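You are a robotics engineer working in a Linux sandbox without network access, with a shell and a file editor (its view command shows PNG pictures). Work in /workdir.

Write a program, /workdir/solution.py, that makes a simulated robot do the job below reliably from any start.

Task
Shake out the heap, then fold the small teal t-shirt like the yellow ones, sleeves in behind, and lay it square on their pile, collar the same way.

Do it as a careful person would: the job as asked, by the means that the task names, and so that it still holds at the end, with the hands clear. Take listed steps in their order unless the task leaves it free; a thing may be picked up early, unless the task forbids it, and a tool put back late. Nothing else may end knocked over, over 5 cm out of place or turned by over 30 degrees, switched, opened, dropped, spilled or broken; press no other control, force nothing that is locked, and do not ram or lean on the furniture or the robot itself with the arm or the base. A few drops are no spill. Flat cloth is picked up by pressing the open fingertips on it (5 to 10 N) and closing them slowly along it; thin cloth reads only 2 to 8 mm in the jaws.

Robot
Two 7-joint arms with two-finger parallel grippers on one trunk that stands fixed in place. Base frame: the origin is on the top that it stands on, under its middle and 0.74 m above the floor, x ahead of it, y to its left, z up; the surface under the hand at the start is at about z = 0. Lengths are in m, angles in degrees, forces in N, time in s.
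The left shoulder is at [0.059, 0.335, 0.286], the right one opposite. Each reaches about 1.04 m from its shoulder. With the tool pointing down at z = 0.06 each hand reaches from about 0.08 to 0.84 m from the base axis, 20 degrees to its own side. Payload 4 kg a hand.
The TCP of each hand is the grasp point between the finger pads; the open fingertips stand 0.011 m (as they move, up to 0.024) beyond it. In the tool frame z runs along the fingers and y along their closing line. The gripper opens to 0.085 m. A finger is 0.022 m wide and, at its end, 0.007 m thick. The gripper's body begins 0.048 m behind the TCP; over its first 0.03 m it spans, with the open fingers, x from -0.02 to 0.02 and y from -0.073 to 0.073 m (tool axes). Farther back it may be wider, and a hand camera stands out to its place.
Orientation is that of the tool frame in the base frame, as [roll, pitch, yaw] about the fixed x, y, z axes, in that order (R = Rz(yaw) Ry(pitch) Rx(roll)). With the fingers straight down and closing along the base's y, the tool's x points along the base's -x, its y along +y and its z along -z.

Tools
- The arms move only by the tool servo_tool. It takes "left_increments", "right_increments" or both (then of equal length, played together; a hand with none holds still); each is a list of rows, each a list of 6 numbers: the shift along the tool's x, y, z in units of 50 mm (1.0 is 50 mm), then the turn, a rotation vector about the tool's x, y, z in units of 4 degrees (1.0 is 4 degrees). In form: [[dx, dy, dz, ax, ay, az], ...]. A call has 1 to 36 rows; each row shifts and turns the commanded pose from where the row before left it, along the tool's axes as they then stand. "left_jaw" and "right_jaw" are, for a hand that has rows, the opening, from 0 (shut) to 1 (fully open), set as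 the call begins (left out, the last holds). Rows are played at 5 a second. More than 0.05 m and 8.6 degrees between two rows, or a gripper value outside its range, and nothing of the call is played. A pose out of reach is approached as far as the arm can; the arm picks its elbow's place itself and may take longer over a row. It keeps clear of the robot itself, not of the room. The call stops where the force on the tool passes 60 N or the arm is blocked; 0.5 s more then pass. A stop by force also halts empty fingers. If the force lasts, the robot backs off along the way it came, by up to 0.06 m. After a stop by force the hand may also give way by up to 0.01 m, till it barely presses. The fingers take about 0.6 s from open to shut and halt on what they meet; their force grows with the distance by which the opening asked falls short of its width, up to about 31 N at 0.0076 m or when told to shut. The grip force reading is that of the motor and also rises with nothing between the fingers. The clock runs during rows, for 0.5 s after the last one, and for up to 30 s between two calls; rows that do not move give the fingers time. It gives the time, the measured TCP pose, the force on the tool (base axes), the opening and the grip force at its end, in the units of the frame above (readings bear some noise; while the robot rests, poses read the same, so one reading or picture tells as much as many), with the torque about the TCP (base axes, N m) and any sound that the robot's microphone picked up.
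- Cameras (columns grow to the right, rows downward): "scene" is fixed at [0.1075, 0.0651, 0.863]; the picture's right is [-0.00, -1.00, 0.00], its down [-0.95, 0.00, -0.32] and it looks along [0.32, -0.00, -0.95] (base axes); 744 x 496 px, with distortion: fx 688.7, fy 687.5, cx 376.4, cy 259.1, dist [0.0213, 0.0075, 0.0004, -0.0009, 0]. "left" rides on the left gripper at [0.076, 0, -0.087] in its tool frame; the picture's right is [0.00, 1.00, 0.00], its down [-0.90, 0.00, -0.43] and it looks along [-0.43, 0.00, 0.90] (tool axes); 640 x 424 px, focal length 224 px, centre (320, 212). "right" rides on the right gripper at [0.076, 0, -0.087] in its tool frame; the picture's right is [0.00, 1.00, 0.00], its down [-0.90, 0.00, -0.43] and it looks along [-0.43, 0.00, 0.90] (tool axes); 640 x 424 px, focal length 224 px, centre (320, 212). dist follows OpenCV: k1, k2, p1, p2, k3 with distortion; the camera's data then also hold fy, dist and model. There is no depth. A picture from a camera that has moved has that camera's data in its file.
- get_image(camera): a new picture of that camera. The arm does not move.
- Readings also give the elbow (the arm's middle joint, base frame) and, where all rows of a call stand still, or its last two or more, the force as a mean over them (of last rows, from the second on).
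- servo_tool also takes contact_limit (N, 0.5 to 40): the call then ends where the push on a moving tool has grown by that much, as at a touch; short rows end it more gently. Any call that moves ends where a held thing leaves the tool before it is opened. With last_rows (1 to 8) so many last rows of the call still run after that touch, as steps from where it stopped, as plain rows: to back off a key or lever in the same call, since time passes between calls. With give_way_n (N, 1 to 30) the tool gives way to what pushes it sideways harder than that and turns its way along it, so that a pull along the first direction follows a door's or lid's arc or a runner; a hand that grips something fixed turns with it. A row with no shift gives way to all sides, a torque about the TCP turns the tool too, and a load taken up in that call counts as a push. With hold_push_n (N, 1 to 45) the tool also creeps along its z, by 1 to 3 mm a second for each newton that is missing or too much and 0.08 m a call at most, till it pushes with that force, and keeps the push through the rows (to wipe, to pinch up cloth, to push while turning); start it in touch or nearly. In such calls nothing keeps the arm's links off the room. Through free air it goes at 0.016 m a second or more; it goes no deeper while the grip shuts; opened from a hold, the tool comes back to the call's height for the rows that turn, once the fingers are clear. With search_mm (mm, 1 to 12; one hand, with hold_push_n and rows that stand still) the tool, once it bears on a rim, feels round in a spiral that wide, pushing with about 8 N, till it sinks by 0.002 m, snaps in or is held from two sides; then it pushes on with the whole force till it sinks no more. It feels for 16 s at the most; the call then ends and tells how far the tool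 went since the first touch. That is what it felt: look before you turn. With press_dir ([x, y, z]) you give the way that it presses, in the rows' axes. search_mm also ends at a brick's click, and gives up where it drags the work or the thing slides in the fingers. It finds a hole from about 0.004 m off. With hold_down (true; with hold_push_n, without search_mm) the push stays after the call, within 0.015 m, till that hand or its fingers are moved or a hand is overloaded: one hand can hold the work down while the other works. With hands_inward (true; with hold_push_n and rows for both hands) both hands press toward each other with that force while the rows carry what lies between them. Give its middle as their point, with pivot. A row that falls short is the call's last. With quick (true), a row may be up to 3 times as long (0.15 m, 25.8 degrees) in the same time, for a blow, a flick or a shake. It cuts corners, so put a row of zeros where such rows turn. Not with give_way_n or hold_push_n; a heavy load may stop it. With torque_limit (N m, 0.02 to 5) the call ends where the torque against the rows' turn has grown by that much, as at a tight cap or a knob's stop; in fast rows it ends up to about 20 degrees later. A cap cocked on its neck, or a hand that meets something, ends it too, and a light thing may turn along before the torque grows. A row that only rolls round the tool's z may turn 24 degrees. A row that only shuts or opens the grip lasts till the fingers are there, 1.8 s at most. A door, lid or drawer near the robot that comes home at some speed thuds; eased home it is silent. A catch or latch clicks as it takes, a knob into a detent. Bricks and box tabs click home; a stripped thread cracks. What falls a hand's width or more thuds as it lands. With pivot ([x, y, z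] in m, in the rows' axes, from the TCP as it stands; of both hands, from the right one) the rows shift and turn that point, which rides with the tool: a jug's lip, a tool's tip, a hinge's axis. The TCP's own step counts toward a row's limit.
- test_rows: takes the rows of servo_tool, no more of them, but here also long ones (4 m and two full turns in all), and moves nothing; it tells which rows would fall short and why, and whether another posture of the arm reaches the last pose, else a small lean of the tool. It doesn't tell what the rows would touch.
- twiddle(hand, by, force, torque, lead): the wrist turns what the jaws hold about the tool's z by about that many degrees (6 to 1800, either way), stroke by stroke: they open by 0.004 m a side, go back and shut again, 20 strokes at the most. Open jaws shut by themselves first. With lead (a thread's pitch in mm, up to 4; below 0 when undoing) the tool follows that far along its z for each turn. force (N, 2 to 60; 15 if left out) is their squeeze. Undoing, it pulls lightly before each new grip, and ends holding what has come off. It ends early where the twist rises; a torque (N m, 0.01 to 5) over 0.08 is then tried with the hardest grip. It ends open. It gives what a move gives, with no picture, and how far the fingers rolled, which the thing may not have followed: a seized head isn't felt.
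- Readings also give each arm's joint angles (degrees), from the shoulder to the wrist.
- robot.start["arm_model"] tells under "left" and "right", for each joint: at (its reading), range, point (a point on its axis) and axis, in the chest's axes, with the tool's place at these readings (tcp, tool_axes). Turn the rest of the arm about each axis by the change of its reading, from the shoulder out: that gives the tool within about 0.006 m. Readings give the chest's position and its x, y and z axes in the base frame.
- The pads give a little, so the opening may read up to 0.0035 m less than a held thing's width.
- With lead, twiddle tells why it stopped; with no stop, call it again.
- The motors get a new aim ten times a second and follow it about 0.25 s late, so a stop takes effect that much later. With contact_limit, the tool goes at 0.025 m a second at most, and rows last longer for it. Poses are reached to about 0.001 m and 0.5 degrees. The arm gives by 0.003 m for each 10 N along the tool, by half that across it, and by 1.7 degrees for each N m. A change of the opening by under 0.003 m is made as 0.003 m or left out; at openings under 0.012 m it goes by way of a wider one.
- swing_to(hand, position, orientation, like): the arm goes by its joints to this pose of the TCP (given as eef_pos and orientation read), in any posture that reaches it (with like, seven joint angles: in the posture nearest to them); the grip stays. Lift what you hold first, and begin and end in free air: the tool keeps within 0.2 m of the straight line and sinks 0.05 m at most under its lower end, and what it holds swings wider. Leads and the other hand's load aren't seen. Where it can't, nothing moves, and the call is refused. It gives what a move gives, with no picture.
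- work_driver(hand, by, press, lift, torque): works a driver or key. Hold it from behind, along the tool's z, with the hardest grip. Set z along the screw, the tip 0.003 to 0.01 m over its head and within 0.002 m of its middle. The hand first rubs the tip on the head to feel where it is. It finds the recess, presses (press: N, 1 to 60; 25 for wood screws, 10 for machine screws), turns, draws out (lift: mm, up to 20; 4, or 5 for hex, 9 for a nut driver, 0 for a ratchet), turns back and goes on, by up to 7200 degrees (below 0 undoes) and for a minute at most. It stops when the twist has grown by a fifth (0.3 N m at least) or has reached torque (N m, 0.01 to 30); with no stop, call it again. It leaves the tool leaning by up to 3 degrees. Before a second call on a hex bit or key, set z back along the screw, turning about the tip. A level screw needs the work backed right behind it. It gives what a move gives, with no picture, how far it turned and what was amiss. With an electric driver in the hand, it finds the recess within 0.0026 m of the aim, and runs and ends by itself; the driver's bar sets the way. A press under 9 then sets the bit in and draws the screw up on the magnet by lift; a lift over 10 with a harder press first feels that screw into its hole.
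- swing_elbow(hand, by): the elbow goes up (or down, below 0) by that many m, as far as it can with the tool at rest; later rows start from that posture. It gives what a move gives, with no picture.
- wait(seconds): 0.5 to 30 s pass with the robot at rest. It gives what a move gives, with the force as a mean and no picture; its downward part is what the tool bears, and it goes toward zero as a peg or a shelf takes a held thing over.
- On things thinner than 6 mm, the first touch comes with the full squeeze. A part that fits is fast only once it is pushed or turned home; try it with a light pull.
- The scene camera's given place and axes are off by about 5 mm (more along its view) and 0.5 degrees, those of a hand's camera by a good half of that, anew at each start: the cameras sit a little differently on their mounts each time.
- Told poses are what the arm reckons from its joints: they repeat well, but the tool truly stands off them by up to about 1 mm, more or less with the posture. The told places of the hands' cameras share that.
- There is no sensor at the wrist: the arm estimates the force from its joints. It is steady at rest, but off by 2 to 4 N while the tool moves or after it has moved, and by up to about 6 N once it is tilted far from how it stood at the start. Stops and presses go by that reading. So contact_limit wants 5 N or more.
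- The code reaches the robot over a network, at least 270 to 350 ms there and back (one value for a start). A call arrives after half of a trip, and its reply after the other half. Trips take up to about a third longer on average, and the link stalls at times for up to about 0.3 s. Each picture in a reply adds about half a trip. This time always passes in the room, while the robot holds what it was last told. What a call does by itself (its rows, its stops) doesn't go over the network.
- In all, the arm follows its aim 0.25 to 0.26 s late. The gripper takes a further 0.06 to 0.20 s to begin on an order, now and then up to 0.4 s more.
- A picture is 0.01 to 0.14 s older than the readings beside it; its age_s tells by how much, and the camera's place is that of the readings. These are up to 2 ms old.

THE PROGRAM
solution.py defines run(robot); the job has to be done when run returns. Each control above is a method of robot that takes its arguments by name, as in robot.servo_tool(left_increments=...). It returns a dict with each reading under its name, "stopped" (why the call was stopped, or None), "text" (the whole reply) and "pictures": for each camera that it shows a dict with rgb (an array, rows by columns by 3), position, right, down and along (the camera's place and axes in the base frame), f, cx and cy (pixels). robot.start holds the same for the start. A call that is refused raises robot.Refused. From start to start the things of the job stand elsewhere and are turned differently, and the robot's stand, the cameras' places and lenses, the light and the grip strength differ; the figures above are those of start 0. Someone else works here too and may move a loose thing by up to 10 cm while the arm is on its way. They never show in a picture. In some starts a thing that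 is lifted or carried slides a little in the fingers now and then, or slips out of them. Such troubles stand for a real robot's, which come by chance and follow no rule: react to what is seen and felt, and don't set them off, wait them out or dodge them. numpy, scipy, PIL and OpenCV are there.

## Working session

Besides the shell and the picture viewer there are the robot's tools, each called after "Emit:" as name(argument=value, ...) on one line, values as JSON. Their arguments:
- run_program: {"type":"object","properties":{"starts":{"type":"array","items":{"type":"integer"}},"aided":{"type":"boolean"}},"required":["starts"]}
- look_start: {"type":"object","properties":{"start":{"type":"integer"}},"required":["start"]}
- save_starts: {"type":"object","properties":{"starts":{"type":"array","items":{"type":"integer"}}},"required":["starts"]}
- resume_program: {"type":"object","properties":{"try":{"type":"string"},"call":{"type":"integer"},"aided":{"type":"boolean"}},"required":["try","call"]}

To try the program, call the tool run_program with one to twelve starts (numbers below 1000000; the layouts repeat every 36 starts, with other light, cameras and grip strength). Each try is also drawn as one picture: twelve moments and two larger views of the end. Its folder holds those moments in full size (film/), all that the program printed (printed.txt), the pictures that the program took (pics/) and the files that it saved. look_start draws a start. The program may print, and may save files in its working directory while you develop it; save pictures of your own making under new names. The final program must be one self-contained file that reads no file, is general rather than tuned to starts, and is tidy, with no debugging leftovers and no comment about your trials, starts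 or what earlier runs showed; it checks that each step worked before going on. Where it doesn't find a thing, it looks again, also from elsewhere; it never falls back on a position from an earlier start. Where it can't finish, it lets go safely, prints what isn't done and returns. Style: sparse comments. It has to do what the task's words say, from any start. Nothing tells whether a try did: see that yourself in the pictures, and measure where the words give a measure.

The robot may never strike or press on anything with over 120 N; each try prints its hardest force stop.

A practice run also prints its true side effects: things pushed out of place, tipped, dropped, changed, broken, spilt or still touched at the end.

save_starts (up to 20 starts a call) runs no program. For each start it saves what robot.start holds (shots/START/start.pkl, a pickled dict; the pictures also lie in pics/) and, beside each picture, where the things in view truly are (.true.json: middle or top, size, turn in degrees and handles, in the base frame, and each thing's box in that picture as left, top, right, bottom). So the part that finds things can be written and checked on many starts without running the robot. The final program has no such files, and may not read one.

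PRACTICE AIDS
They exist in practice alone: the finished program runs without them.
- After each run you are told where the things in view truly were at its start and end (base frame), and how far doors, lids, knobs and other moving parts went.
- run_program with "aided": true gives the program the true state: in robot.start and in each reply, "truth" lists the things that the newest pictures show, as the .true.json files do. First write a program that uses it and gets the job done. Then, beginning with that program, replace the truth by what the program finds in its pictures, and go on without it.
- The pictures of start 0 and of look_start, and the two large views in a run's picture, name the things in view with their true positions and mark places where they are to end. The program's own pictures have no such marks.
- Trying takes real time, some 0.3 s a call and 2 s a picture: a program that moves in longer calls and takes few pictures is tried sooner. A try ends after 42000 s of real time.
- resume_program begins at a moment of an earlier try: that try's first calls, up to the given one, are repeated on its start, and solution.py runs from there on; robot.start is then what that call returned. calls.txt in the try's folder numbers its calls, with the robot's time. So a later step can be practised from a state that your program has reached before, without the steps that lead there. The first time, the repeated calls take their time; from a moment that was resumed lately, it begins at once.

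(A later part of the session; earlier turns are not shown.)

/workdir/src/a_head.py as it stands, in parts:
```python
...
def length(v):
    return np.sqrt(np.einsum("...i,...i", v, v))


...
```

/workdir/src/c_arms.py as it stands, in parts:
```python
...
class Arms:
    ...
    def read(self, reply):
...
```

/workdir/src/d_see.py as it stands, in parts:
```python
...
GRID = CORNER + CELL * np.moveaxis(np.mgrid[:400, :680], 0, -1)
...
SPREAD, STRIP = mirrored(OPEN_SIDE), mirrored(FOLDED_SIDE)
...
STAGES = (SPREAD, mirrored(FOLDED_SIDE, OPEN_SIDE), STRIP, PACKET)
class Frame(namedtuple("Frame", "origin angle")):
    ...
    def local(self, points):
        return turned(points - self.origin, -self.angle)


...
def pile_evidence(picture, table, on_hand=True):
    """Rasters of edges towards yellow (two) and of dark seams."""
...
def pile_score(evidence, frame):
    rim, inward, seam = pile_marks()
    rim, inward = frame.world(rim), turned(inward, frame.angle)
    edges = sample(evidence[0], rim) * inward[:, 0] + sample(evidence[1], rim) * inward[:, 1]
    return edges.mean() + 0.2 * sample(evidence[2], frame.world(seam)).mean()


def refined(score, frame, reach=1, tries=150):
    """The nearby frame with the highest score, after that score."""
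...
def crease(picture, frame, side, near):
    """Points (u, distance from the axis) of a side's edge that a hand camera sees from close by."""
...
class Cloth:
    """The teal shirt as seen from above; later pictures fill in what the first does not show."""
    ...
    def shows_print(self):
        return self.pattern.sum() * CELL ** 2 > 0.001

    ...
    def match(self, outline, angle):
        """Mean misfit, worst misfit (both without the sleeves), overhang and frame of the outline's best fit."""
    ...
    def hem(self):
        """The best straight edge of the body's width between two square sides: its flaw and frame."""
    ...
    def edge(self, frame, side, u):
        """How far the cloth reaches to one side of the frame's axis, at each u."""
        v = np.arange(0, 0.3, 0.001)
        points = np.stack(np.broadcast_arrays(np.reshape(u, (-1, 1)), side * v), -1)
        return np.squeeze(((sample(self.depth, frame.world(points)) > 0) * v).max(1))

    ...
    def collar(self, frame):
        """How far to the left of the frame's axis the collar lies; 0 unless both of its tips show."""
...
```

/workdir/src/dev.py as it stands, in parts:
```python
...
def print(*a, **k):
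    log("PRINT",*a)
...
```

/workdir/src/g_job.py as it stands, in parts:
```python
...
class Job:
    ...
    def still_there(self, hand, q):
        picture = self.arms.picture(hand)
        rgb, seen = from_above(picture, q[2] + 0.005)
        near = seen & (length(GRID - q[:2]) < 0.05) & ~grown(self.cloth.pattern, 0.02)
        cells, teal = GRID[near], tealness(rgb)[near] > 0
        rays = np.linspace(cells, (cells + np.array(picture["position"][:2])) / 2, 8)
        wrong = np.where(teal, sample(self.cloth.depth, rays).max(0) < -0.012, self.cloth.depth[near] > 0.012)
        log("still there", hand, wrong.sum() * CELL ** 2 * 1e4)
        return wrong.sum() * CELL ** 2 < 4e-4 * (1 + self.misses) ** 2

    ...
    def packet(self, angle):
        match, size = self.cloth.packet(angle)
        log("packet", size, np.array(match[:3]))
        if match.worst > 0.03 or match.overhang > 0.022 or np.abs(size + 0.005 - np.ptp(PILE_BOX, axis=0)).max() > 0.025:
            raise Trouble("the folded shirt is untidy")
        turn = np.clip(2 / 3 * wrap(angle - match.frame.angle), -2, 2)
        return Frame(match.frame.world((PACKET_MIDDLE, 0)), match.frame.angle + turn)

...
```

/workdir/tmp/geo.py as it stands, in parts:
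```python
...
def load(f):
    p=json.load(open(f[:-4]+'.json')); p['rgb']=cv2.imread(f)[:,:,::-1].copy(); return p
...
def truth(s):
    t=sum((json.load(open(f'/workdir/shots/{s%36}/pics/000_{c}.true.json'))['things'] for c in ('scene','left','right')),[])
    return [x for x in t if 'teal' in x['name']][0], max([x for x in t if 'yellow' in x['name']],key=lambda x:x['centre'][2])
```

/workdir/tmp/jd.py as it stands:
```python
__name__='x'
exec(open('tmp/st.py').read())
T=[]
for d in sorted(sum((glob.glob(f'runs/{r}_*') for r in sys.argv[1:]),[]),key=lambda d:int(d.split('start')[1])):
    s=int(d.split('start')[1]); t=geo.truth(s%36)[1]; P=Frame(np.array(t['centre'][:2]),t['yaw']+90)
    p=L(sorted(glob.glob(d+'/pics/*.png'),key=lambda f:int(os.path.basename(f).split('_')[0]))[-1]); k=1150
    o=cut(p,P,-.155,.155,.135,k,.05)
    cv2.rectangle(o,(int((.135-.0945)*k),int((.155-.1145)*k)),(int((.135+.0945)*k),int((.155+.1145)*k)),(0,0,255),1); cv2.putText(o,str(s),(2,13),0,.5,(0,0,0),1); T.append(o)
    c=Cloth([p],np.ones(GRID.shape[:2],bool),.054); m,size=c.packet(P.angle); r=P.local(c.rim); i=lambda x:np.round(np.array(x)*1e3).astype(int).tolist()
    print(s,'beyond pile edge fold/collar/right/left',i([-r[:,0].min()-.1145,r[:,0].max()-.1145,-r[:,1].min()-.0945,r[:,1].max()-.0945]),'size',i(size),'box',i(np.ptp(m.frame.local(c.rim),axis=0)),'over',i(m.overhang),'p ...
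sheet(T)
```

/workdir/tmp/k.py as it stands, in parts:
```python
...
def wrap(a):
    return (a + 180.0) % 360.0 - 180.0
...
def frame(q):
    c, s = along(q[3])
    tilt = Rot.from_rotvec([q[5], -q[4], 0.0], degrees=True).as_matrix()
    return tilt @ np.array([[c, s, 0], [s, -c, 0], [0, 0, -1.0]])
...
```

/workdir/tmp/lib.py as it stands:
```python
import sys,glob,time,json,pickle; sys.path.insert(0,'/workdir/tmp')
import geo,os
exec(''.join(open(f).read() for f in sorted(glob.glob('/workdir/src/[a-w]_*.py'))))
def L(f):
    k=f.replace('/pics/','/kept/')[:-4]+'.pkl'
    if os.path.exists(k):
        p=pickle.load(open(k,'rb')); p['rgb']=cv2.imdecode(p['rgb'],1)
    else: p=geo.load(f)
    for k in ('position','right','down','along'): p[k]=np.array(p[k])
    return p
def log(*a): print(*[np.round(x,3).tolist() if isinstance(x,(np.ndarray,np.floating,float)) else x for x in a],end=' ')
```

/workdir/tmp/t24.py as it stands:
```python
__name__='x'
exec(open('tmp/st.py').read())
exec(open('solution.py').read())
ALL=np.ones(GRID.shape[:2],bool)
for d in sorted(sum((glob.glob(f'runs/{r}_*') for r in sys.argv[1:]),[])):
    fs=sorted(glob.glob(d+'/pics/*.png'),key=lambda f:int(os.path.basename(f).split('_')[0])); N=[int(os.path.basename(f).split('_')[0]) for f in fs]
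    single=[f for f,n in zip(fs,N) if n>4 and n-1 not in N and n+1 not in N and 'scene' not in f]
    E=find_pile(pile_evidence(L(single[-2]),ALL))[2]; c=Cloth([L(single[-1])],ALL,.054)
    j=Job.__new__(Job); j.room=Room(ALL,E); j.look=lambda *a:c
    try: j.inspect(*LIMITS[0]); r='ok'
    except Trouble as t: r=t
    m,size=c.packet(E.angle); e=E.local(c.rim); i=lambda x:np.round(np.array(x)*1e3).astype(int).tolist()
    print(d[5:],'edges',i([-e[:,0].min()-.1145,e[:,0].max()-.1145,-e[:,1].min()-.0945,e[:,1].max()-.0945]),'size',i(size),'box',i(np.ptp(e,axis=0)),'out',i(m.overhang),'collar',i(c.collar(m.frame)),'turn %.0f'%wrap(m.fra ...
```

```bash
cd /workdir && python tmp/t24.py 028; python tmp/un.py 028 600 1051 1066 1069 | grep beyond; cp tmp/a.jpg tmp/b.jpg; python tmp/jd.py 028 >/dev/null
```

```text
028_start1045 edges [1, 6, 5, 4] size [237, 191] box [236, 198] out 7 collar -4 turn -3 ok
028_start1048 edges [-6, 2, 5, -11] size [222, 174] box [224, 184] out 13 collar 12 turn -1 ok
028_start1051 edges [12, -21, -5, 11] size [222, 180] box [220, 195] out 12 collar 9 turn 3 ok
028_start1054 edges [2, -3, -11, 6] size [228, 177] box [228, 184] out 9 collar 15 turn 2 ok
028_start1057 edges [6, -14, -14, -9] size [220, 157] box [221, 165] out 14 collar 0 turn 1 ok
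028_start1060 edges [331, -351, 198, -144] size [192, 223] box [210, 243] out 8 collar 0 turn -11 its collar is not in the middle
028_start1063 edges [-1, -1, -3, 11] size [227, 184] box [227, 197] out 9 collar -1 turn 1 ok
028_start1066 edges [9, 3, 13, -6] size [237, 185] box [241, 196] out 13 collar -8 turn -5 ok
028_start1069 edges [14, -8, -12, 10] size [232, 179] box [235, 187] out 12 collar 10 turn 3 ok
028_start1072 edges [4, -5, 6, 11] size [229, 197] box [228, 206] out 4 collar -9 turn -0 ok
028_start1075 edges [5, 2, -3, -3] size [236, 178] box [237, 183] out 11 collar -6 turn -0 ok
028_start1078 edges [0, -3, 0, 13] size [227, 193] box [226, 202] out 8 collar -11 turn -1 ok
1051 251 beyond fold/collar/right/left [19, -28, -8, 15] size [222, 180] match [3, 14, 12] turn 4
1066 211 beyond fold/collar/right/left [-2, 15, 4, -1] size [241, 185] match [2, 10, 7] turn -1
1066 214 beyond fold/collar/right/left [-3, 13, 8, -6] size [239, 183] match [2, 9, 7] turn 0
1066 221 beyond fold/collar/right/left [-3, 13, 3, -18] size [240, 131] match [4, 22, 43] turn -0
1066 500 beyond fold/collar/right/left [3, 14, 2, 2] size [243, 186] match [2, 10, 7] turn 3
1066 503 beyond fold/collar/right/left [2, 11, 7, -4] size [242, 183] match [2, 10, 8] turn 3
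1066 507 beyond fold/collar/right/left [2, 11, 4, -13] size [240, 133] match [4, 26, 51] turn 4
1066 731 beyond fold/collar/right/left [5, 6, 15, -9] size [237, 185] match [3, 13, 13] turn -4
1069 213 beyond fold/collar/right/left [9, 2, -6, 17] size [238, 190] match [3, 11, 6] turn 3
1069 216 beyond fold/collar/right/left [10, 4, 1, 13] size [242, 192] match [3, 12, 8] turn 4
1069 220 beyond fold/collar/right/left [12, -2, -1, -23] size [241, 97] match [6, 26, 59] turn -1
1069 502 beyond fold/collar/right/left [1, 8, -1, 19] size [239, 193] match [4, 16, 13] turn 5
1069 506 beyond fold/collar/right/left [2, 7, 7, 13] size [250, 191] match [5, 18, 17] turn 8
1069 510 beyond fold/collar/right/left [4, 4, 6, -17] size [237, 101] match [5, 25, 72] turn 4
1069 747 beyond fold/collar/right/left [7, 1, -8, 6] size [232, 178] match [3, 14, 12] turn 5
```

View /workdir/tmp/a.jpg

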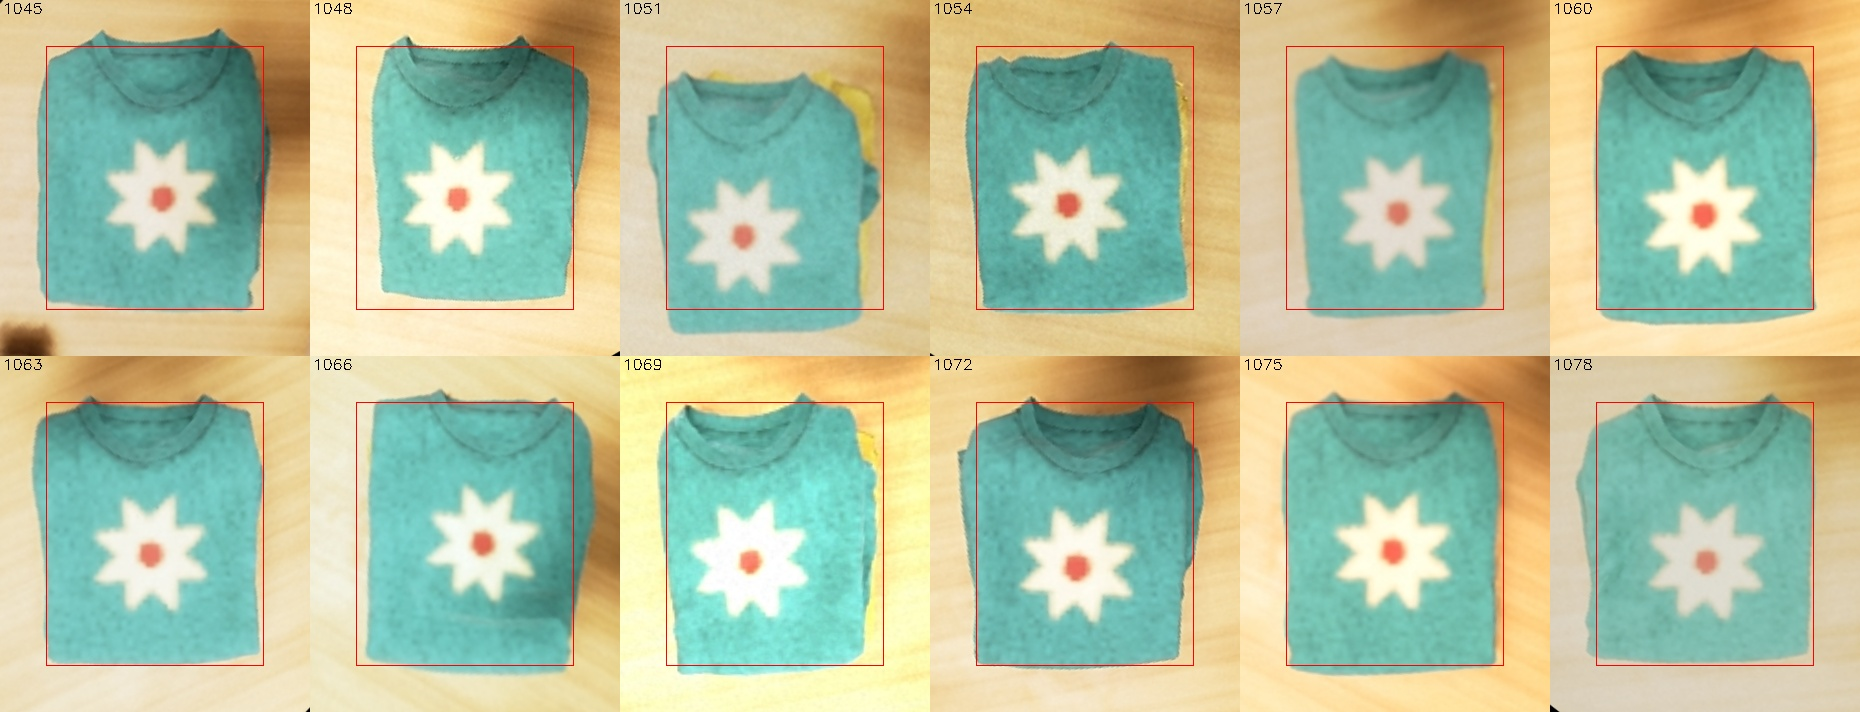

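View /workdir/tmp/b.jpg

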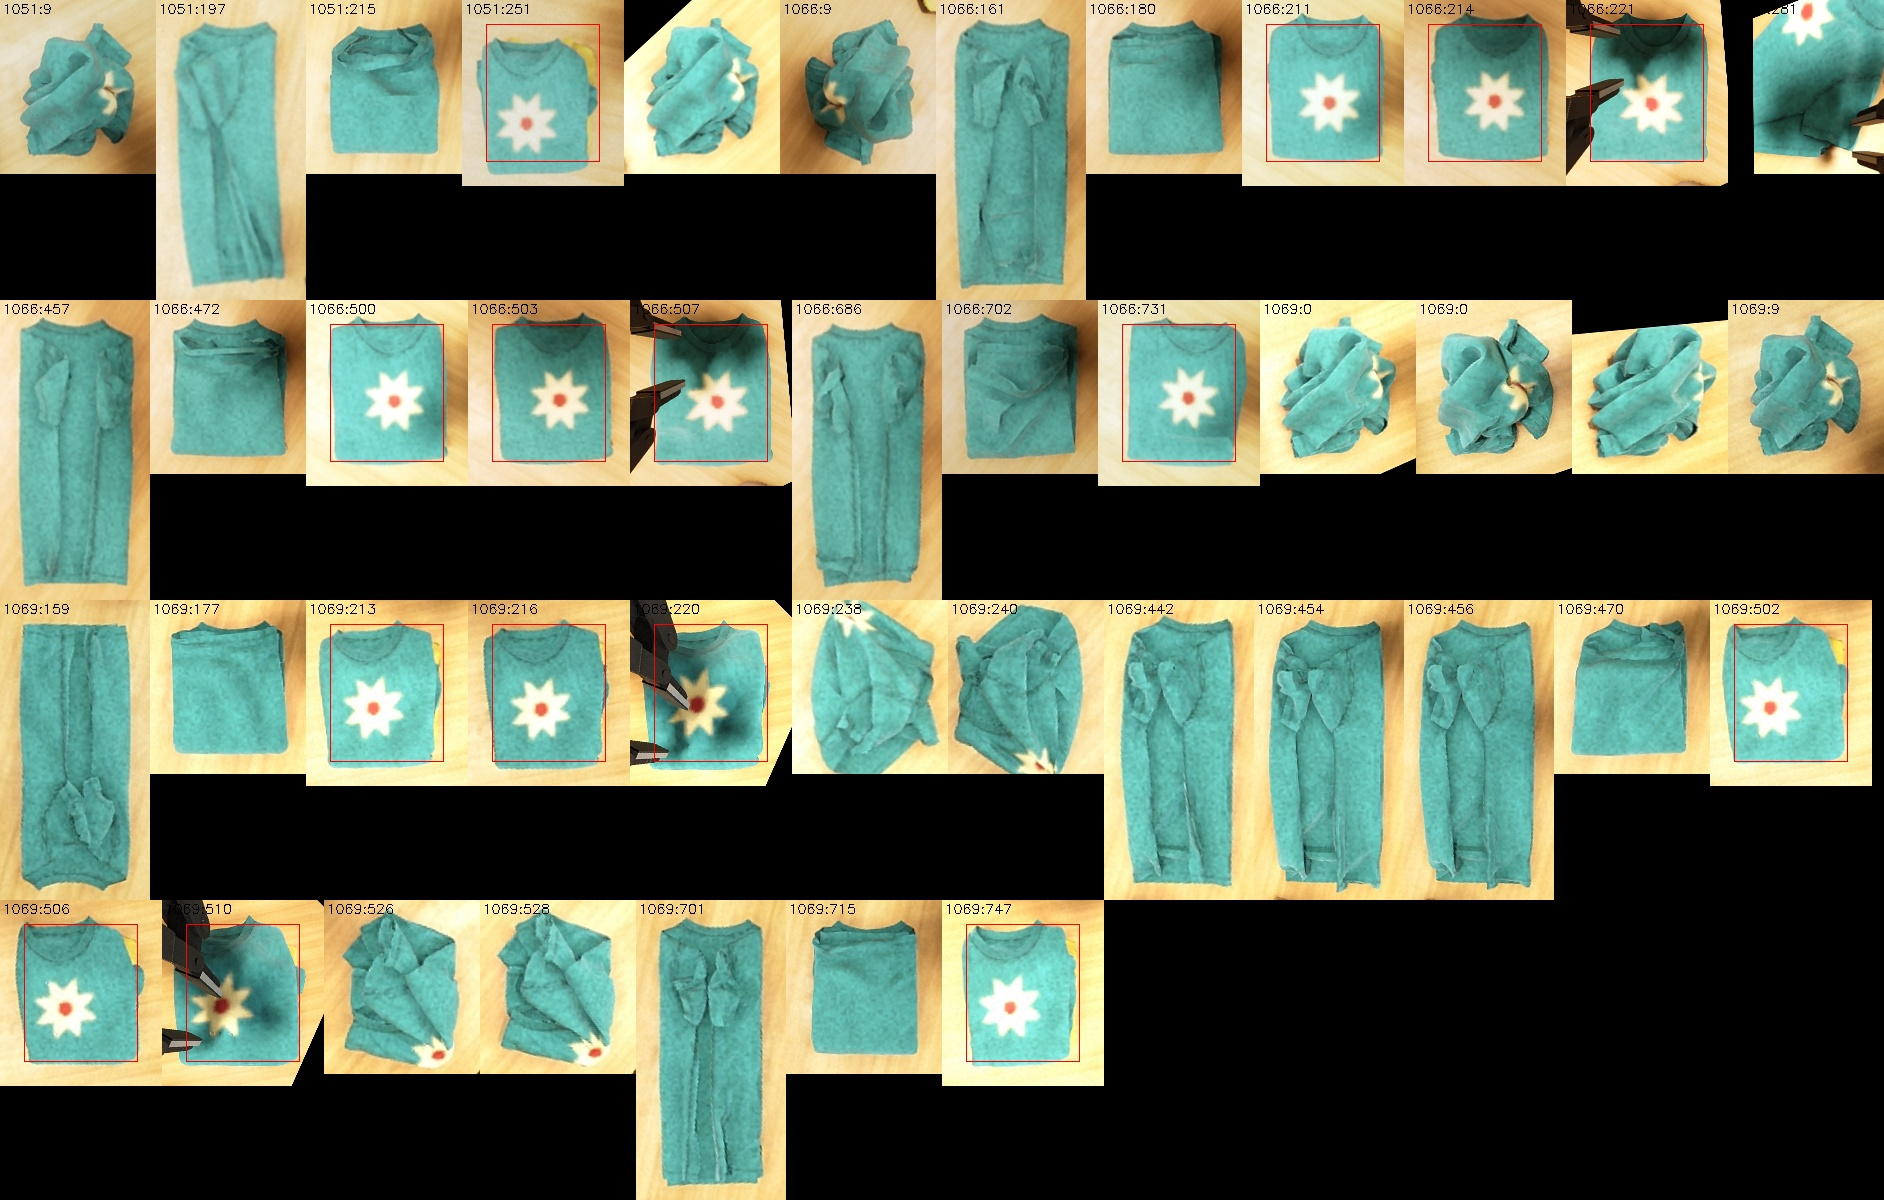

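```bash
cd /workdir && python tmp/t22.py 027 028 | head -26; python tmp/un2.py 028 750 1057 1051 1054 1048
```

```text
027_start1010 [-7, 165, 158, -8, 98, -9, 98, 72, -10, 8, 8, 178]
027_start1016 [0, 162, 161, -1, 91, -3, 92, 86, -1, 0, -3, 177]
027_start1019 [4, 160, 160, -6, 95, -7, 96, 83, -5, 8, 0, 189]
027_start1022 [0, 174, 158, -5, 93, -8, 100, 82, -14, 1, 3, 197]
027_start1031 [9, 155, 165, -1, 93, -8, 96, 81, -9, 6, 5, 181]
027_start1034 [-7, 163, 156, -13, 103, -11, 103, 81, -13, 5, 5, 185]
027_start1043 [-7, 163, 156, 7, 82, -1, 84, 85, -5, -2, -2, 183]
028_start1045 [0, 159, 138, 11, 77, 7, 82, 100, 7, -5, -10, 192]
028_start1048 [2, 154, 154, -12, 104, -25, 111, 62, -17, 13, 14, 173]
028_start1051 [0, 158, 156, -4, 93, -4, 94, 67, -8, 9, 15, 180]
028_start1054 [-2, 163, 160, -7, 97, -17, 102, 70, 0, 15, 9, 177]
028_start1057 [-5, 161, 156, 20, 69, -13, 75, 77, 2, 0, -2, 157]Traceback (most recent call last):
  File "/workdir/tmp/t22.py", line 24, in <module>
    if length(c.middle-P.origin)>.06: st=3; continue
              ^^^^^^^^
AttributeError: 'Cloth' object has no attribute 'middle'
```

View /workdir/tmp/a.jpg

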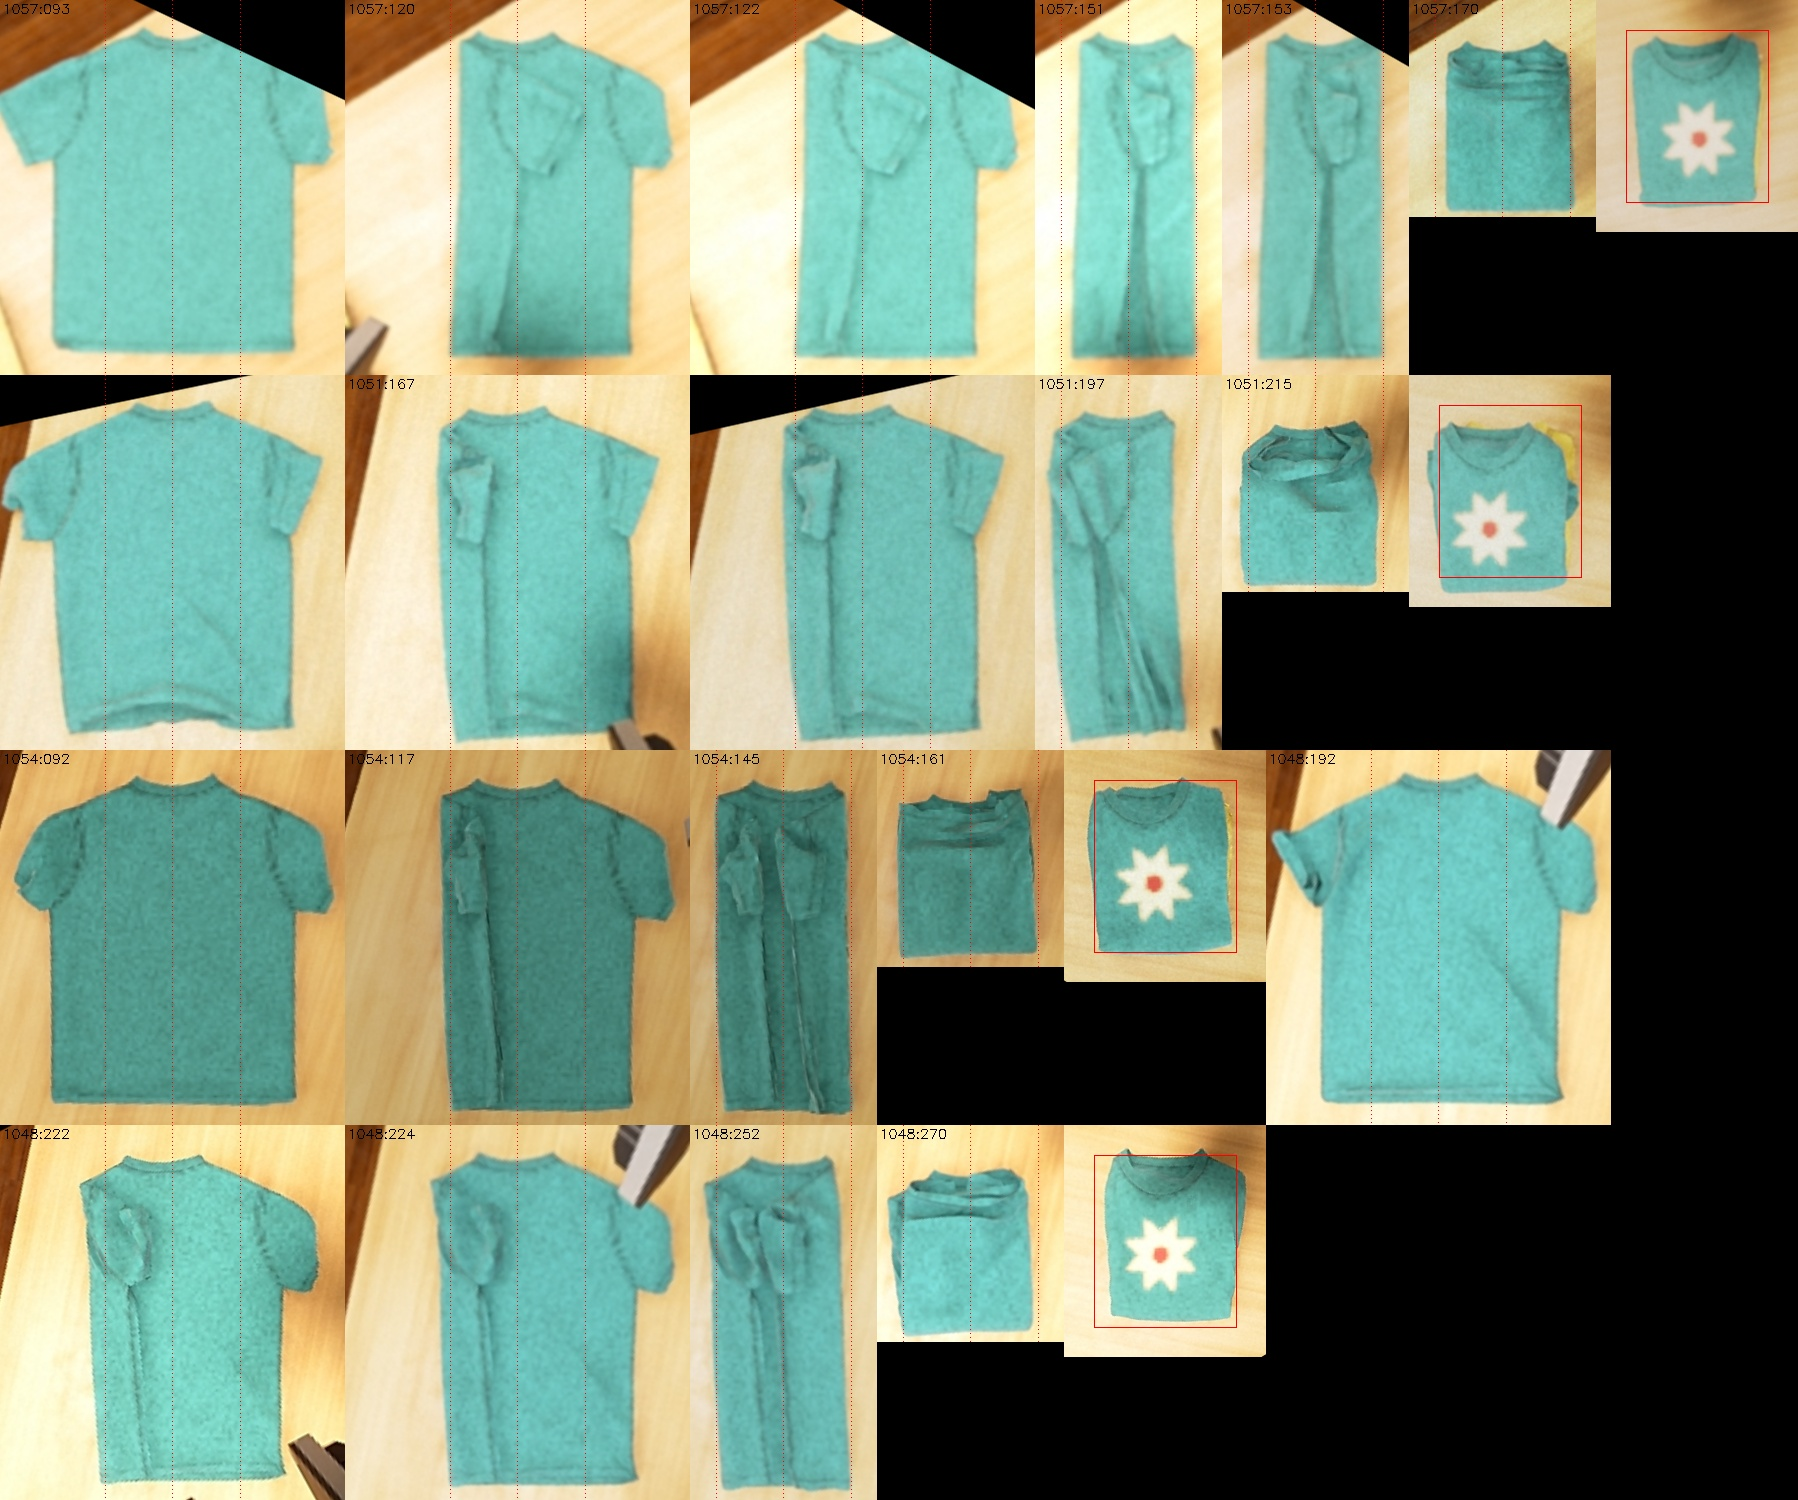

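```bash
cd /workdir && python - <<'E'
import json
l=[json.loads(x) for x in open('runs/021_start100/looks.jsonl')]
print(l[-2]['truth']); print([t for x in l[:6] for t in x['truth'] if 'yellow' in t['name']][:1])
E
cat > tmp/t25.py <<'E'
__name__='x'
exec(open('tmp/st.py').read())
i=lambda x:np.round(np.array(x)*1e3).astype(int).tolist()
ALL=np.ones(GRID.shape[:2],bool); D=[]
for d in sorted(sum((glob.glob(f'runs/{r}_*') for r in sys.argv[1:]),[]),key=lambda d:(int(d.split('start')[1])%36,d)):
    s=int(d.split('start')[1]); t=geo.truth(s%36)[1]; P=Frame(np.array(t['centre'][:2]),t['yaw']+90)
    fs=sorted(glob.glob(d+'/pics/*.png'),key=lambda f:int(os.path.basename(f).split('_')[0])); N=[int(os.path.basename(f).split('_')[0]) for f in fs]
    single=[(n,L(f)) for f,n in zip(fs,N) if n>30 and n-1 not in N and n+1 not in N and 'scene' not in f]
    single=[(n,p) for n,p in single if p['position'][2]>.28]
    groups=[]
    for n,p in single:
        if groups and n-groups[-1][-1][0]<=4: groups[-1].append((n,p))
        else: groups.append([(n,p)])
    st=None
    for g in groups:
        ps=[p for _,p in g]; c=Cloth(ps,ALL)
        if not c.found: continue
        if c.area>.108:
            m=c.match(SPREAD,c.hem()[1].angle)
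            if m.mean<.006 and not c.shows_print(): st=0; F=m.frame; row={'c0':c.collar(F)}; continue
        if st is None: continue
        if st==3:
            c=Cloth(ps[:1],ALL,.054)
            if not c.found or length(c.middle-P.origin)>.06: continue
            m,size=c.packet(E.angle); e=E.local(c.rim); mid=(e.min(0)+e.max(0))/2
            row.update(cR=c.collar(m.frame),W=size[1],boxW=np.ptp(e[:,1]),Len=np.ptp(e[:,0]),u=mid[0],v=mid[1],turn=wrap(m.frame.angle-E.angle)/1e3,out=m.overhang,worst=m.worst)
            print(s%36,d[5:8],s,*[f'{k}={i(v)}' for k,v in row.items()]); D.append(row); st=None; continue
        m=c.match(STAGES[st+1],F.angle)
        if m.mean>.008: continue
        st+=1; F=m.frame; e=c.collar(F); U=np.array([.28,.31,.35,.38])
        if st==1: row.update(L1=c.edge(F,1,U).mean()-e)
        if st==2: row.update(L2=c.edge(F,1,U).mean()-e,R2=c.edge(F,-1,U).mean()+e,Wm=c.edge(F,1,.21)+c.edge(F,-1,.21),Wh=c.edge(F,1,.04)+c.edge(F,-1,.04))
        if st==3:
            m,size=Cloth(ps[:1],ALL,.01).packet(F.angle); row.update(W3=size[1],Len3=size[0],out3=m.overhang)
            ev=pile_evidence(ps[-1],ALL); E=refined(lambda f:pile_score(ev,f),P)[1]
            if length(E.origin-P.origin)>.015: E=P
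for k in D[0]: x=np.array([r[k] for r in D]); print(k,i([x.mean(),x.std()]),end='; ')
pickle.dump(D,open('tmp/D.pkl','wb'))
E
python tmp/t25.py 023 024 027 028
```

```text
[{'name': 'small teal t-shirt', 'centre': [0.366, 0.367, 0.055], 'corners': [[0.26, 0.289, 0.051], [0.443, 0.275, 0.058], [0.47, 0.435, 0.067], [0.27, 0.465, 0.056]], 'top_z': 0.077, 'own_corners': [[0.26, 0.346, 0.047], [0.269, 0.43, 0.046], [0.332, 0.42, 0.062], [0.351, 0.32, 0.057]], 'lies_open': 0.26, 'neck': [0.257, 0.377, 0.043]}, {'name': 'folded yellow t-shirt', 'centre': [0.343, 0.363, 0.031], 'size': [0.189, 0.229, 0.021], 'yaw': 79.0, 'tilt': 0, 'foot_top_z': [0.021, 0.042]}, {'name': 'folded yellow t-shirt', 'centre': [0.347, 0.374, 0.01], 'size': [0.189, 0.229, 0.021], 'yaw': 76.0, 'tilt': 0, 'foot_top_z': [-0.002, 0.022]}]
[{'name': 'folded yellow t-shirt', 'centre': [0.343, 0.363, 0.031], 'size': [0.189, 0.229, 0.021], 'yaw': 79.0, 'tilt': 0, 'foot_top_z': [0.021, 0.042]}]
0 023 1008 c0=-4 L1=93 L2=96 R2=87 Wm=182 Wh=167 W3=184 Len3=217 out3=6 cR=6 W=184 boxW=192 Len=234 u=-11 v=-2 turn=2 out=12 worst=12
1 024 1009 c0=-3 L1=93 L2=95 R2=83 Wm=173 Wh=165 W3=178 Len3=216 out3=4 cR=1 W=179 boxW=186 Len=238 u=-3 v=0 turn=-3 out=7 worst=8
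1 028 1045 c0=0 L1=77 L2=83 R2=100 Wm=192 Wh=174 W3=190 Len3=219 out3=5 cR=-5 W=192 boxW=198 Len=236 u=3 v=0 turn=-3 out=7 worst=10
2 027 1010 c0=-7 L1=97 L2=97 R2=72 Wm=167 Wh=163 W3=171 Len3=215 out3=13 cR=8 W=178 boxW=185 Len=228 u=-3 v=2 turn=0 out=9 worst=12
3 023 1011 c0=-4 L1=101 L2=100 R2=78 Wm=180 Wh=167 W3=180 Len3=222 out3=10 cR=6 W=185 boxW=197 Len=237 u=-4 v=-6 turn=-3 out=15 worst=15
4 024 1012 c0=12 L1=89 L2=102 R2=67 Wm=170 Wh=165 W3=182 Len3=220 out3=6 cR=3 W=179 boxW=185 Len=238 u=-2 v=0 turn=1 out=9 worst=11
4 028 1048 c0=2 L1=103 L2=110 R2=61 Wm=173 Wh=172 W3=180 Len3=213 out3=11 cR=12 W=174 boxW=184 Len=224 u=4 v=-8 turn=-1 out=13 worst=15
5 027 1013 c0=1 L1=82 L2=83 R2=92 Wm=176 Wh=169 W3=176 Len3=218 out3=6 cR=-10 W=187 boxW=199 Len=231 u=-3 v=5 turn=-1 out=9 worst=10
6 023 1014 c0=3 L1=84 L2=95 R2=89 Wm=180 Wh=164 W3=187 Len3=220 out3=4 cR=9 W=196 boxW=205 Len=230 u=4 v=-1 turn=0 out=6 worst=11
7 024 1015 c0=5 L1=73 L2=75 R2=104 Wm=178 Wh=174 W3=189 Len3=212 out3=9 cR=-15 W=197 boxW=211 Len=236 u=-2 v=12 turn=-3 out=11 worst=13
7 024 1015 c0=-20 L1=108 L2=109 R2=82 Wm=189 Wh=182 W3=190 Len3=221 out3=12 cR=13 W=190 boxW=200 Len=237 u=-3 v=13 turn=2 out=6 worst=10
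7 028 1051 c0=0 L1=93 L2=93 R2=67 Wm=162 Wh=160 W3=177 Len3=212 out3=12 cR=9 W=180 boxW=195 Len=220 u=-16 v=8 turn=3 out=12 worst=14
8 027 1016 c0=0 L1=90 L2=91 R2=85 Wm=176 Wh=169 W3=180 Len3=221 out3=6 cR=0 W=177 boxW=187 Len=235 u=-4 v=2 turn=0 out=9 worst=9
9 023 1017 c0=-5 L1=89 L2=91 R2=87 Wm=176 Wh=173 W3=182 Len3=224 out3=5 cR=6 W=187 boxW=197 Len=228 u=-1 v=-7 turn=1 out=9 worst=12
10 024 1018 c0=0 L1=103 L2=104 R2=71 Wm=176 Wh=170 W3=177 Len3=221 out3=14 cR=13 W=183 boxW=191 Len=235 u=1 v=1 turn=-1 out=13 worst=14
10 028 1054 c0=-2 L1=97 L2=102 R2=70 Wm=172 Wh=166 W3=176 Len3=212 out3=16 cR=15 W=178 boxW=184 Len=228 u=-3 v=8 turn=2 out=9 worst=8
11 027 1019 c0=5 L1=95 L2=97 R2=83 Wm=184 Wh=174 W3=181 Len3=228 out3=9 cR=8 W=189 boxW=194 Len=243 u=-5 v=0 turn=1 out=9 worst=11
12 023 1020 c0=2 L1=92 L2=96 R2=91 Wm=187 Wh=174 W3=187 Len3=218 out3=7 cR=0 W=193 boxW=197 Len=238 u=1 v=-2 turn=-1 out=5 worst=7
13 024 1021 c0=0 L1=83 L2=88 R2=91 Wm=180 Wh=169 W3=179 Len3=212 out3=9 cR=-1 W=186 boxW=191 Len=226 u=-17 v=10 turn=1 out=6 worst=7
13 028 1057 c0=-5 L1=68 L2=76 R2=76 Wm=159 Wh=162 W3=164 Len3=222 out3=10 cR=-5 W=157 boxW=165 Len=221 u=-10 v=3 turn=2 out=12 worst=15
14 027 1022 c0=0 L1=93 L2=100 R2=82 Wm=186 Wh=181 W3=188 Len3=214 out3=11 cR=1 W=197 boxW=202 Len=228 u=-11 v=2 turn=-1 out=8 worst=9
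15 023 1023 c0=1 L1=82 L2=81 R2=109 Wm=185 Wh=169 W3=194 Len3=217 out3=5 cR=-12 W=204 boxW=211 Len=231 u=1 v=-10 turn=-1 out=4 worst=11
15 023 1023 c0=-9 L1=90 L2=94 R2=81 Wm=175 Wh=168 W3=177 Len3=221 out3=11 cR=3 W=179 boxW=193 Len=230 u=0 v=-12 turn=-4 out=11 worst=12
16 024 1024 c0=-3 L1=91 L2=91 R2=94 Wm=185 Wh=175 W3=187 Len3=210 out3=7 cR=1 W=194 boxW=201 Len=235 u=4 v=-1 turn=2 out=6 worst=8
16 028 1060 c0=2 L1=99 L2=105 R2=78 Wm=185 Wh=172 W3=181 Len3=218 out3=14 cR=10 W=183 boxW=187 Len=231 u=-9 v=3 turn=-1 out=9 worst=11
17 027 1025 c0=0 L1=98 L2=97 R2=83 Wm=181 Wh=168 W3=181 Len3=214 out3=6 cR=8 W=187 boxW=192 Len=231 u=2 v=4 turn=0 out=6 worst=9
18 023 1026 c0=-5 L1=105 L2=108 R2=77 Wm=187 Wh=174 W3=182 Len3=215 out3=5 cR=11 W=184 boxW=195 Len=226 u=-10 v=-1 turn=-2 out=11 worst=13
19 024 1027 c0=-3 L1=83 L2=86 R2=92 Wm=174 Wh=164 W3=179 Len3=220 out3=6 cR=-5 W=182 boxW=192 Len=235 u=-1 v=-3 turn=-2 out=9 worst=11
19 024 1027 c0=4 L1=71 L2=72 R2=110 Wm=179 Wh=171 W3=183 Len3=220 out3=18 cR=-13 W=182 boxW=190 Len=236 u=-3 v=-1 turn=-3 out=14 worst=16
19 028 1063 c0=4 L1=88 L2=89 R2=93 Wm=184 Wh=171 W3=181 Len3=213 out3=9 cR=-1 W=184 boxW=197 Len=227 u=0 v=6 turn=1 out=9 worst=10
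20 027 1028 c0=1 L1=86 L2=88 R2=83 Wm=171 Wh=174 W3=176 Len3=221 out3=6 cR=0 W=175 boxW=180 Len=233 u=-6 v=11 turn=2 out=6 worst=8
21 023 1029 c0=4 L1=78 L2=80 R2=109 Wm=189 Wh=172 W3=190 Len3=214 out3=8 cR=-9 W=191 boxW=194 Len=235 u=-6 v=-5 turn=0 out=4 worst=13
22 024 1030 c0=0 L1=80 L2=76 R2=112 Wm=183 Wh=166 W3=190 Len3=212 out3=6 cR=-18 W=199 boxW=203 Len=238 u=5 v=3 turn=-1 out=6 worst=10
22 024 1030 c0=-14 L1=92 L2=95 R2=94 Wm=185 Wh=171 W3=190 Len3=210 out3=4 cR=-7 W=187 boxW=193 Len=227 u=9 v=7 turn=2 out=6 worst=11
22 028 1066 c0=-2 L1=85 L2=89 R2=96 Wm=184 Wh=172 W3=184 Len3=218 out3=4 cR=-6 W=186 boxW=191 Len=243 u=5 v=-2 turn=-1 out=7 worst=9
22 028 1066 c0=3 L1=85 L2=85 R2=100 Wm=185 Wh=172 W3=183 Len3=224 out3=8 cR=-5 W=186 boxW=192 Len=245 u=1 v=1 turn=2 out=7 worst=10
22 028 1066 c0=6 L1=80 L2=81 R2=100 Wm=179 Wh=168 W3=183 Len3=234 out3=4 cR=-8 W=185 boxW=196 Len=241 u=-3 v=-10 turn=-5 out=13 worst=13
23 027 1031 c0=8 L1=92 L2=95 R2=80 Wm=169 Wh=163 W3=178 Len3=225 out3=8 cR=6 W=181 boxW=191 Len=232 u=-3 v=-9 turn=-3 out=6 worst=12
24 023 1032 c0=6 L1=82 L2=82 R2=96 Wm=180 Wh=164 W3=180 Len3=219 out3=9 cR=-6 W=180 boxW=187 Len=234 u=-4 v=3 turn=-3 out=9 worst=12
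25 024 1033 c0=-5 L1=97 L2=101 R2=73 Wm=179 Wh=175 W3=174 Len3=217 out3=11 cR=11 W=179 boxW=190 Len=236 u=-1 v=-3 turn=0 out=12 worst=12
25 028 1069 c0=-3 L1=91 L2=98 R2=80 Wm=178 Wh=175 W3=184 Len3=217 out3=12 cR=13 W=190 boxW=200 Len=239 u=-6 v=11 turn=2 out=6 worst=11
25 028 1069 c0=1 L1=117 L2=119 R2=62 Wm=185 Wh=166 W3=184 Len3=222 out3=16 cR=19 W=193 boxW=207 Len=238 u=-4 v=10 turn=3 out=13 worst=16
25 028 1069 c0=-6 L1=96 L2=95 R2=74 Wm=168 Wh=166 W3=172 Len3=217 out3=13 cR=10 W=179 boxW=187 Len=235 u=-7 v=7 turn=3 out=12 worst=13
26 027 1034 c0=-7 L1=102 L2=103 R2=80 Wm=179 Wh=167 W3=183 Len3=218 out3=10 cR=5 W=185 boxW=189 Len=228 u=-4 v=-2 turn=0 out=5 worst=8
27 023 1035 c0=8 L1=80 L2=84 R2=104 Wm=185 Wh=171 W3=191 Len3=216 out3=5 cR=-11 W=192 boxW=197 Len=230 u=-2 v=-6 turn=-2 out=6 worst=9
28 024 1036 c0=4 L1=79 L2=88 R2=104 Wm=189 Wh=167 W3=195 Len3=215 out3=4 cR=-9 W=198 boxW=210 Len=228 u=-10 v=-8 turn=-3 out=8 worst=11
28 024 1036 c0=-8 L1=102 L2=104 R2=87 Wm=190 Wh=177 W3=196 Len3=217 out3=15 cR=8 W=197 boxW=206 Len=226 u=-9 v=-6 turn=0 out=6 worst=10
28 028 1072 c0=5 L1=78 L2=84 R2=88 Wm=176 Wh=169 W3=176 Len3=218 out3=6 cR=-9 W=197 boxW=206 Len=228 u=-5 v=2 turn=0 out=4 worst=12
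29 027 1037 c0=3 L1=95 L2=95 R2=88 Wm=177 Wh=164 W3=179 Len3=219 out3=6 cR=-3 W=172 boxW=173 Len=241 u=-1 v=-1 turn=0 out=9 worst=12
30 023 1038 c0=-1 L1=92 L2=95 R2=95 Wm=193 Wh=177 W3=190 Len3=221 out3=3 cR=7 W=193 boxW=204 Len=228 u=-8 v=-6 turn=1 out=6 worst=9
31 024 1039 c0=-1 L1=81 L2=84 R2=99 Wm=178 Wh=170 W3=184 Len3=216 out3=9 cR=-19 W=188 boxW=194 Len=234 u=-8 v=-5 turn=-3 out=6 worst=14
31 028 1075 c0=7 L1=80 L2=84 R2=91 Wm=178 Wh=171 W3=177 Len3=224 out3=7 cR=-6 W=179 boxW=183 Len=237 u=-1 v=0 turn=-1 out=10 worst=13
32 027 1040 c0=1 L1=99 L2=103 R2=68 Wm=178 Wh=172 W3=174 Len3=217 out3=5 cR=12 W=176 boxW=187 Len=224 u=-7 v=2 turn=4 out=6 worst=9
33 023 1041 c0=0 L1=86 L2=91 R2=90 Wm=187 Wh=165 W3=181 Len3=222 out3=4 cR=-5 W=181 boxW=190 Len=235 u=-1 v=4 turn=5 out=6 worst=9
34 024 1042 c0=3 L1=89 L2=94 R2=84 Wm=180 Wh=169 W3=178 Len3=214 out3=15 cR=3 W=190 boxW=199 Len=230 u=-4 v=8 turn=0 out=7 worst=9
34 028 1078 c0=3 L1=82 L2=83 R2=101 Wm=183 Wh=167 W3=188 Len3=211 out3=10 cR=-12 W=193 boxW=202 Len=226 u=-1 v=6 turn=-1 out=8 worst=10
35 027 1043 c0=-7 L1=82 L2=84 R2=85 Wm=170 Wh=167 W3=180 Len3=213 out3=12 cR=-4 W=184 boxW=196 Len=226 u=-8 v=-4 turn=1 out=10 worst=11
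c0 [0, 5]; L1 [90, 10]; L2 [93, 10]; R2 [87, 12]; Wm [179, 7]; Wh [170, 5]; W3 [182, 6]; Len3 [218, 5]; out3 [9, 4]; cR [1, 9]; W [186, 8]; boxW [194, 9]; Len [232, 6]; u [-3, 5]; v [1, 6]; turn [0, 2]; out [8, 3]; worst [11, 2]; 
```

```bash
cd /workdir && cat > tmp/t26.py <<'E'
__name__='x'
exec(open('tmp/st.py').read())
i=lambda x:np.round(np.array(x)*1e3).astype(int).tolist()
ALL=np.ones(GRID.shape[:2],bool); D=[]
for d in sorted(sum((glob.glob(f'runs/{r}_*') for r in sys.argv[1:]),[])):
    fs=sorted(glob.glob(d+'/pics/*.png'),key=lambda f:int(os.path.basename(f).split('_')[0])); N=[int(os.path.basename(f).split('_')[0]) for f in fs]
    single=[(n,L(f)) for f,n in zip(fs,N) if n>30 and n-1 not in N and n+1 not in N and 'scene' not in f]
    groups=[]
    for n,p in single:
        if p['position'][2]<.28: continue
        if groups and n-groups[-1][-1][0]<=4: groups[-1].append((n,p))
        else: groups.append([(n,p)])
    st=None
    for g in groups:
        c=Cloth([p for _,p in g],ALL)
        if not c.found: continue
        if c.area>.108:
            m=c.match(SPREAD,c.hem()[1].angle)
            if m.mean<.006 and not c.shows_print(): st=0; F=m.frame; c0=c; n0=g[-1][0]; continue
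        if st is None: continue
        m=c.match(STAGES[st+1],F.angle)
        if m.mean>.008: st=None; continue
        close=[f for f,n in zip(fs,N) if n0<n<g[0][0]]; side=(1,-1)[st]; U=np.arange(.02,.4,.002)
        D.append(dict(run=d[5:],side=side,F=tuple(F),close=close,before=c0.edge(F,side,U),after=c.edge(F,side,U),ob=c0.edge(F,-side,U),oa=c.edge(F,-side,U),col=(c0.collar(F),c.collar(F))))
        st+=1; F=m.frame; c0=c; n0=g[-1][0]
        if st==2: st=None
pickle.dump(D,open('tmp/C.pkl','wb')); print(len(D))
E
python tmp/t26.py 021 022 023 024 027 028
cat > tmp/t27.py <<'E'
__name__='x'
exec(open('tmp/st.py').read())
i=lambda x:np.round(np.array(x)*1e3).astype(int).tolist()
D=pickle.load(open('tmp/C.pkl','rb')); U=np.arange(.02,.4,.002); R=[]
Rc=np.array([[0,1,0],[-.9026,0,-.4305],[-.4305,0,.9026]]).T
def tip(p):
    A=np.array([p['right'],p['down'],p['along']]).T@Rc.T; return p['position']-A@[.076,0,-.087-.0248],A
for r in D:
    F=Frame(*r['F']); s=r['side']; ps=[L(f) for f in r['close']]
    if len(ps)<4 or len(ps)%2: continue
    for k in (0,1):
        t0,_=tip(ps[k]); seq=[]
        for p in ps[2+k::2]:
            t,A=tip(p); u,v=F.local(t[:2]); e=crease(p,F,s,u)
            seq.append((s*v,np.median(e[:,1]) if len(e)>5 else np.nan))
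        if len(e)<=5: continue
        cam=F.local(p['position'][:2]); top=u>.2; rng=(U>.29)&(U<.38) if top else (U<.1)
        drag=s*(r['col'][1]-r['col'][0]) if top and all(r['col']) else -np.median((r['oa']-r['ob'])[rng])
        R.append(dict(run=r['run'],side=s,top=top,n=len(seq),meas=seq[-1][1],final=np.median(r['after'][rng]),same=np.median(np.interp(e[:,0],U,r['after'])),hand=seq[-1][0],cam=s*cam[1],camu=cam[0]-u,camz=p['position'][2],drag=drag,seq=seq,grip=s*F.local(t0[:2])[1],file=r['close'][-2+k],F=r['F'],u=u))
pickle.dump(R,open('tmp/R.pkl','wb'))
for top in (0,1):
  for s in (1,-1):
    X=[r for r in R if r['top']==top and r['side']==s]; g=lambda k:np.array([r[k] for r in X],float)
    print('top',top,'side',s,len(X),*[f'{k} {i([g(k).mean(),g(k).std()])}' for k in ('meas','final','same','hand','cam','drag','grip')],'final-meas',i([(g('final')-g('meas')).mean(),(g('final')-g('meas')).std()]),'final-drag',i([(g('final')-g('drag')).mean(),(g('final')-g('drag')).std()]))
    print('    corr with final-drag:',{k:round(float(np.corrcoef(g(k),g('final')-g('drag'))[0,1]),2) for k in ('meas','hand','cam','camu','camz','drag','grip','n')})
E
python tmp/t27.py
```

```text
167
top 0 side 1 78 meas [92, 3] final [91, 5] same [91, 5] hand [39, 12] cam [2, 14] drag [9, 3] grip [145, 4] final-meas [0, 5] final-drag [82, 5]
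    corr with final-drag: {'meas': 0.16, 'hand': 0.32, 'cam': 0.28, 'camu': -0.13, 'camz': 0.32, 'drag': -0.44, 'grip': -0.16, 'n': -0.08}
top 0 side -1 78 meas [98, 4] final [97, 6] same [97, 6] hand [56, 14] cam [23, 20] drag [9, 2] grip [145, 4] final-meas [0, 5] final-drag [89, 6]
    corr with final-drag: {'meas': 0.59, 'hand': 0.42, 'cam': 0.39, 'camu': -0.1, 'camz': 0.06, 'drag': -0.32, 'grip': -0.13, 'n': -0.09}
top 1 side 1 84 meas [97, 3] final [94, 6] same [94, 6] hand [18, 32] cam [-7, 36] drag [4, 3] grip [192, 20] final-meas [-3, 6] final-drag [90, 7]
    corr with final-drag: {'meas': 0.21, 'hand': 0.42, 'cam': 0.53, 'camu': 0.2, 'camz': 0.27, 'drag': -0.44, 'grip': -0.17, 'n': -0.19}
top 1 side -1 83 meas [101, 4] final [97, 7] same [97, 7] hand [25, 29] cam [-4, 34] drag [8, 4] grip [187, 18] final-meas [-5, 6] final-drag [88, 9]
    corr with final-drag: {'meas': 0.44, 'hand': 0.46, 'cam': 0.46, 'camu': -0.2, 'camz': 0.32, 'drag': -0.56, 'grip': -0.15, 'n': -0.24}
```

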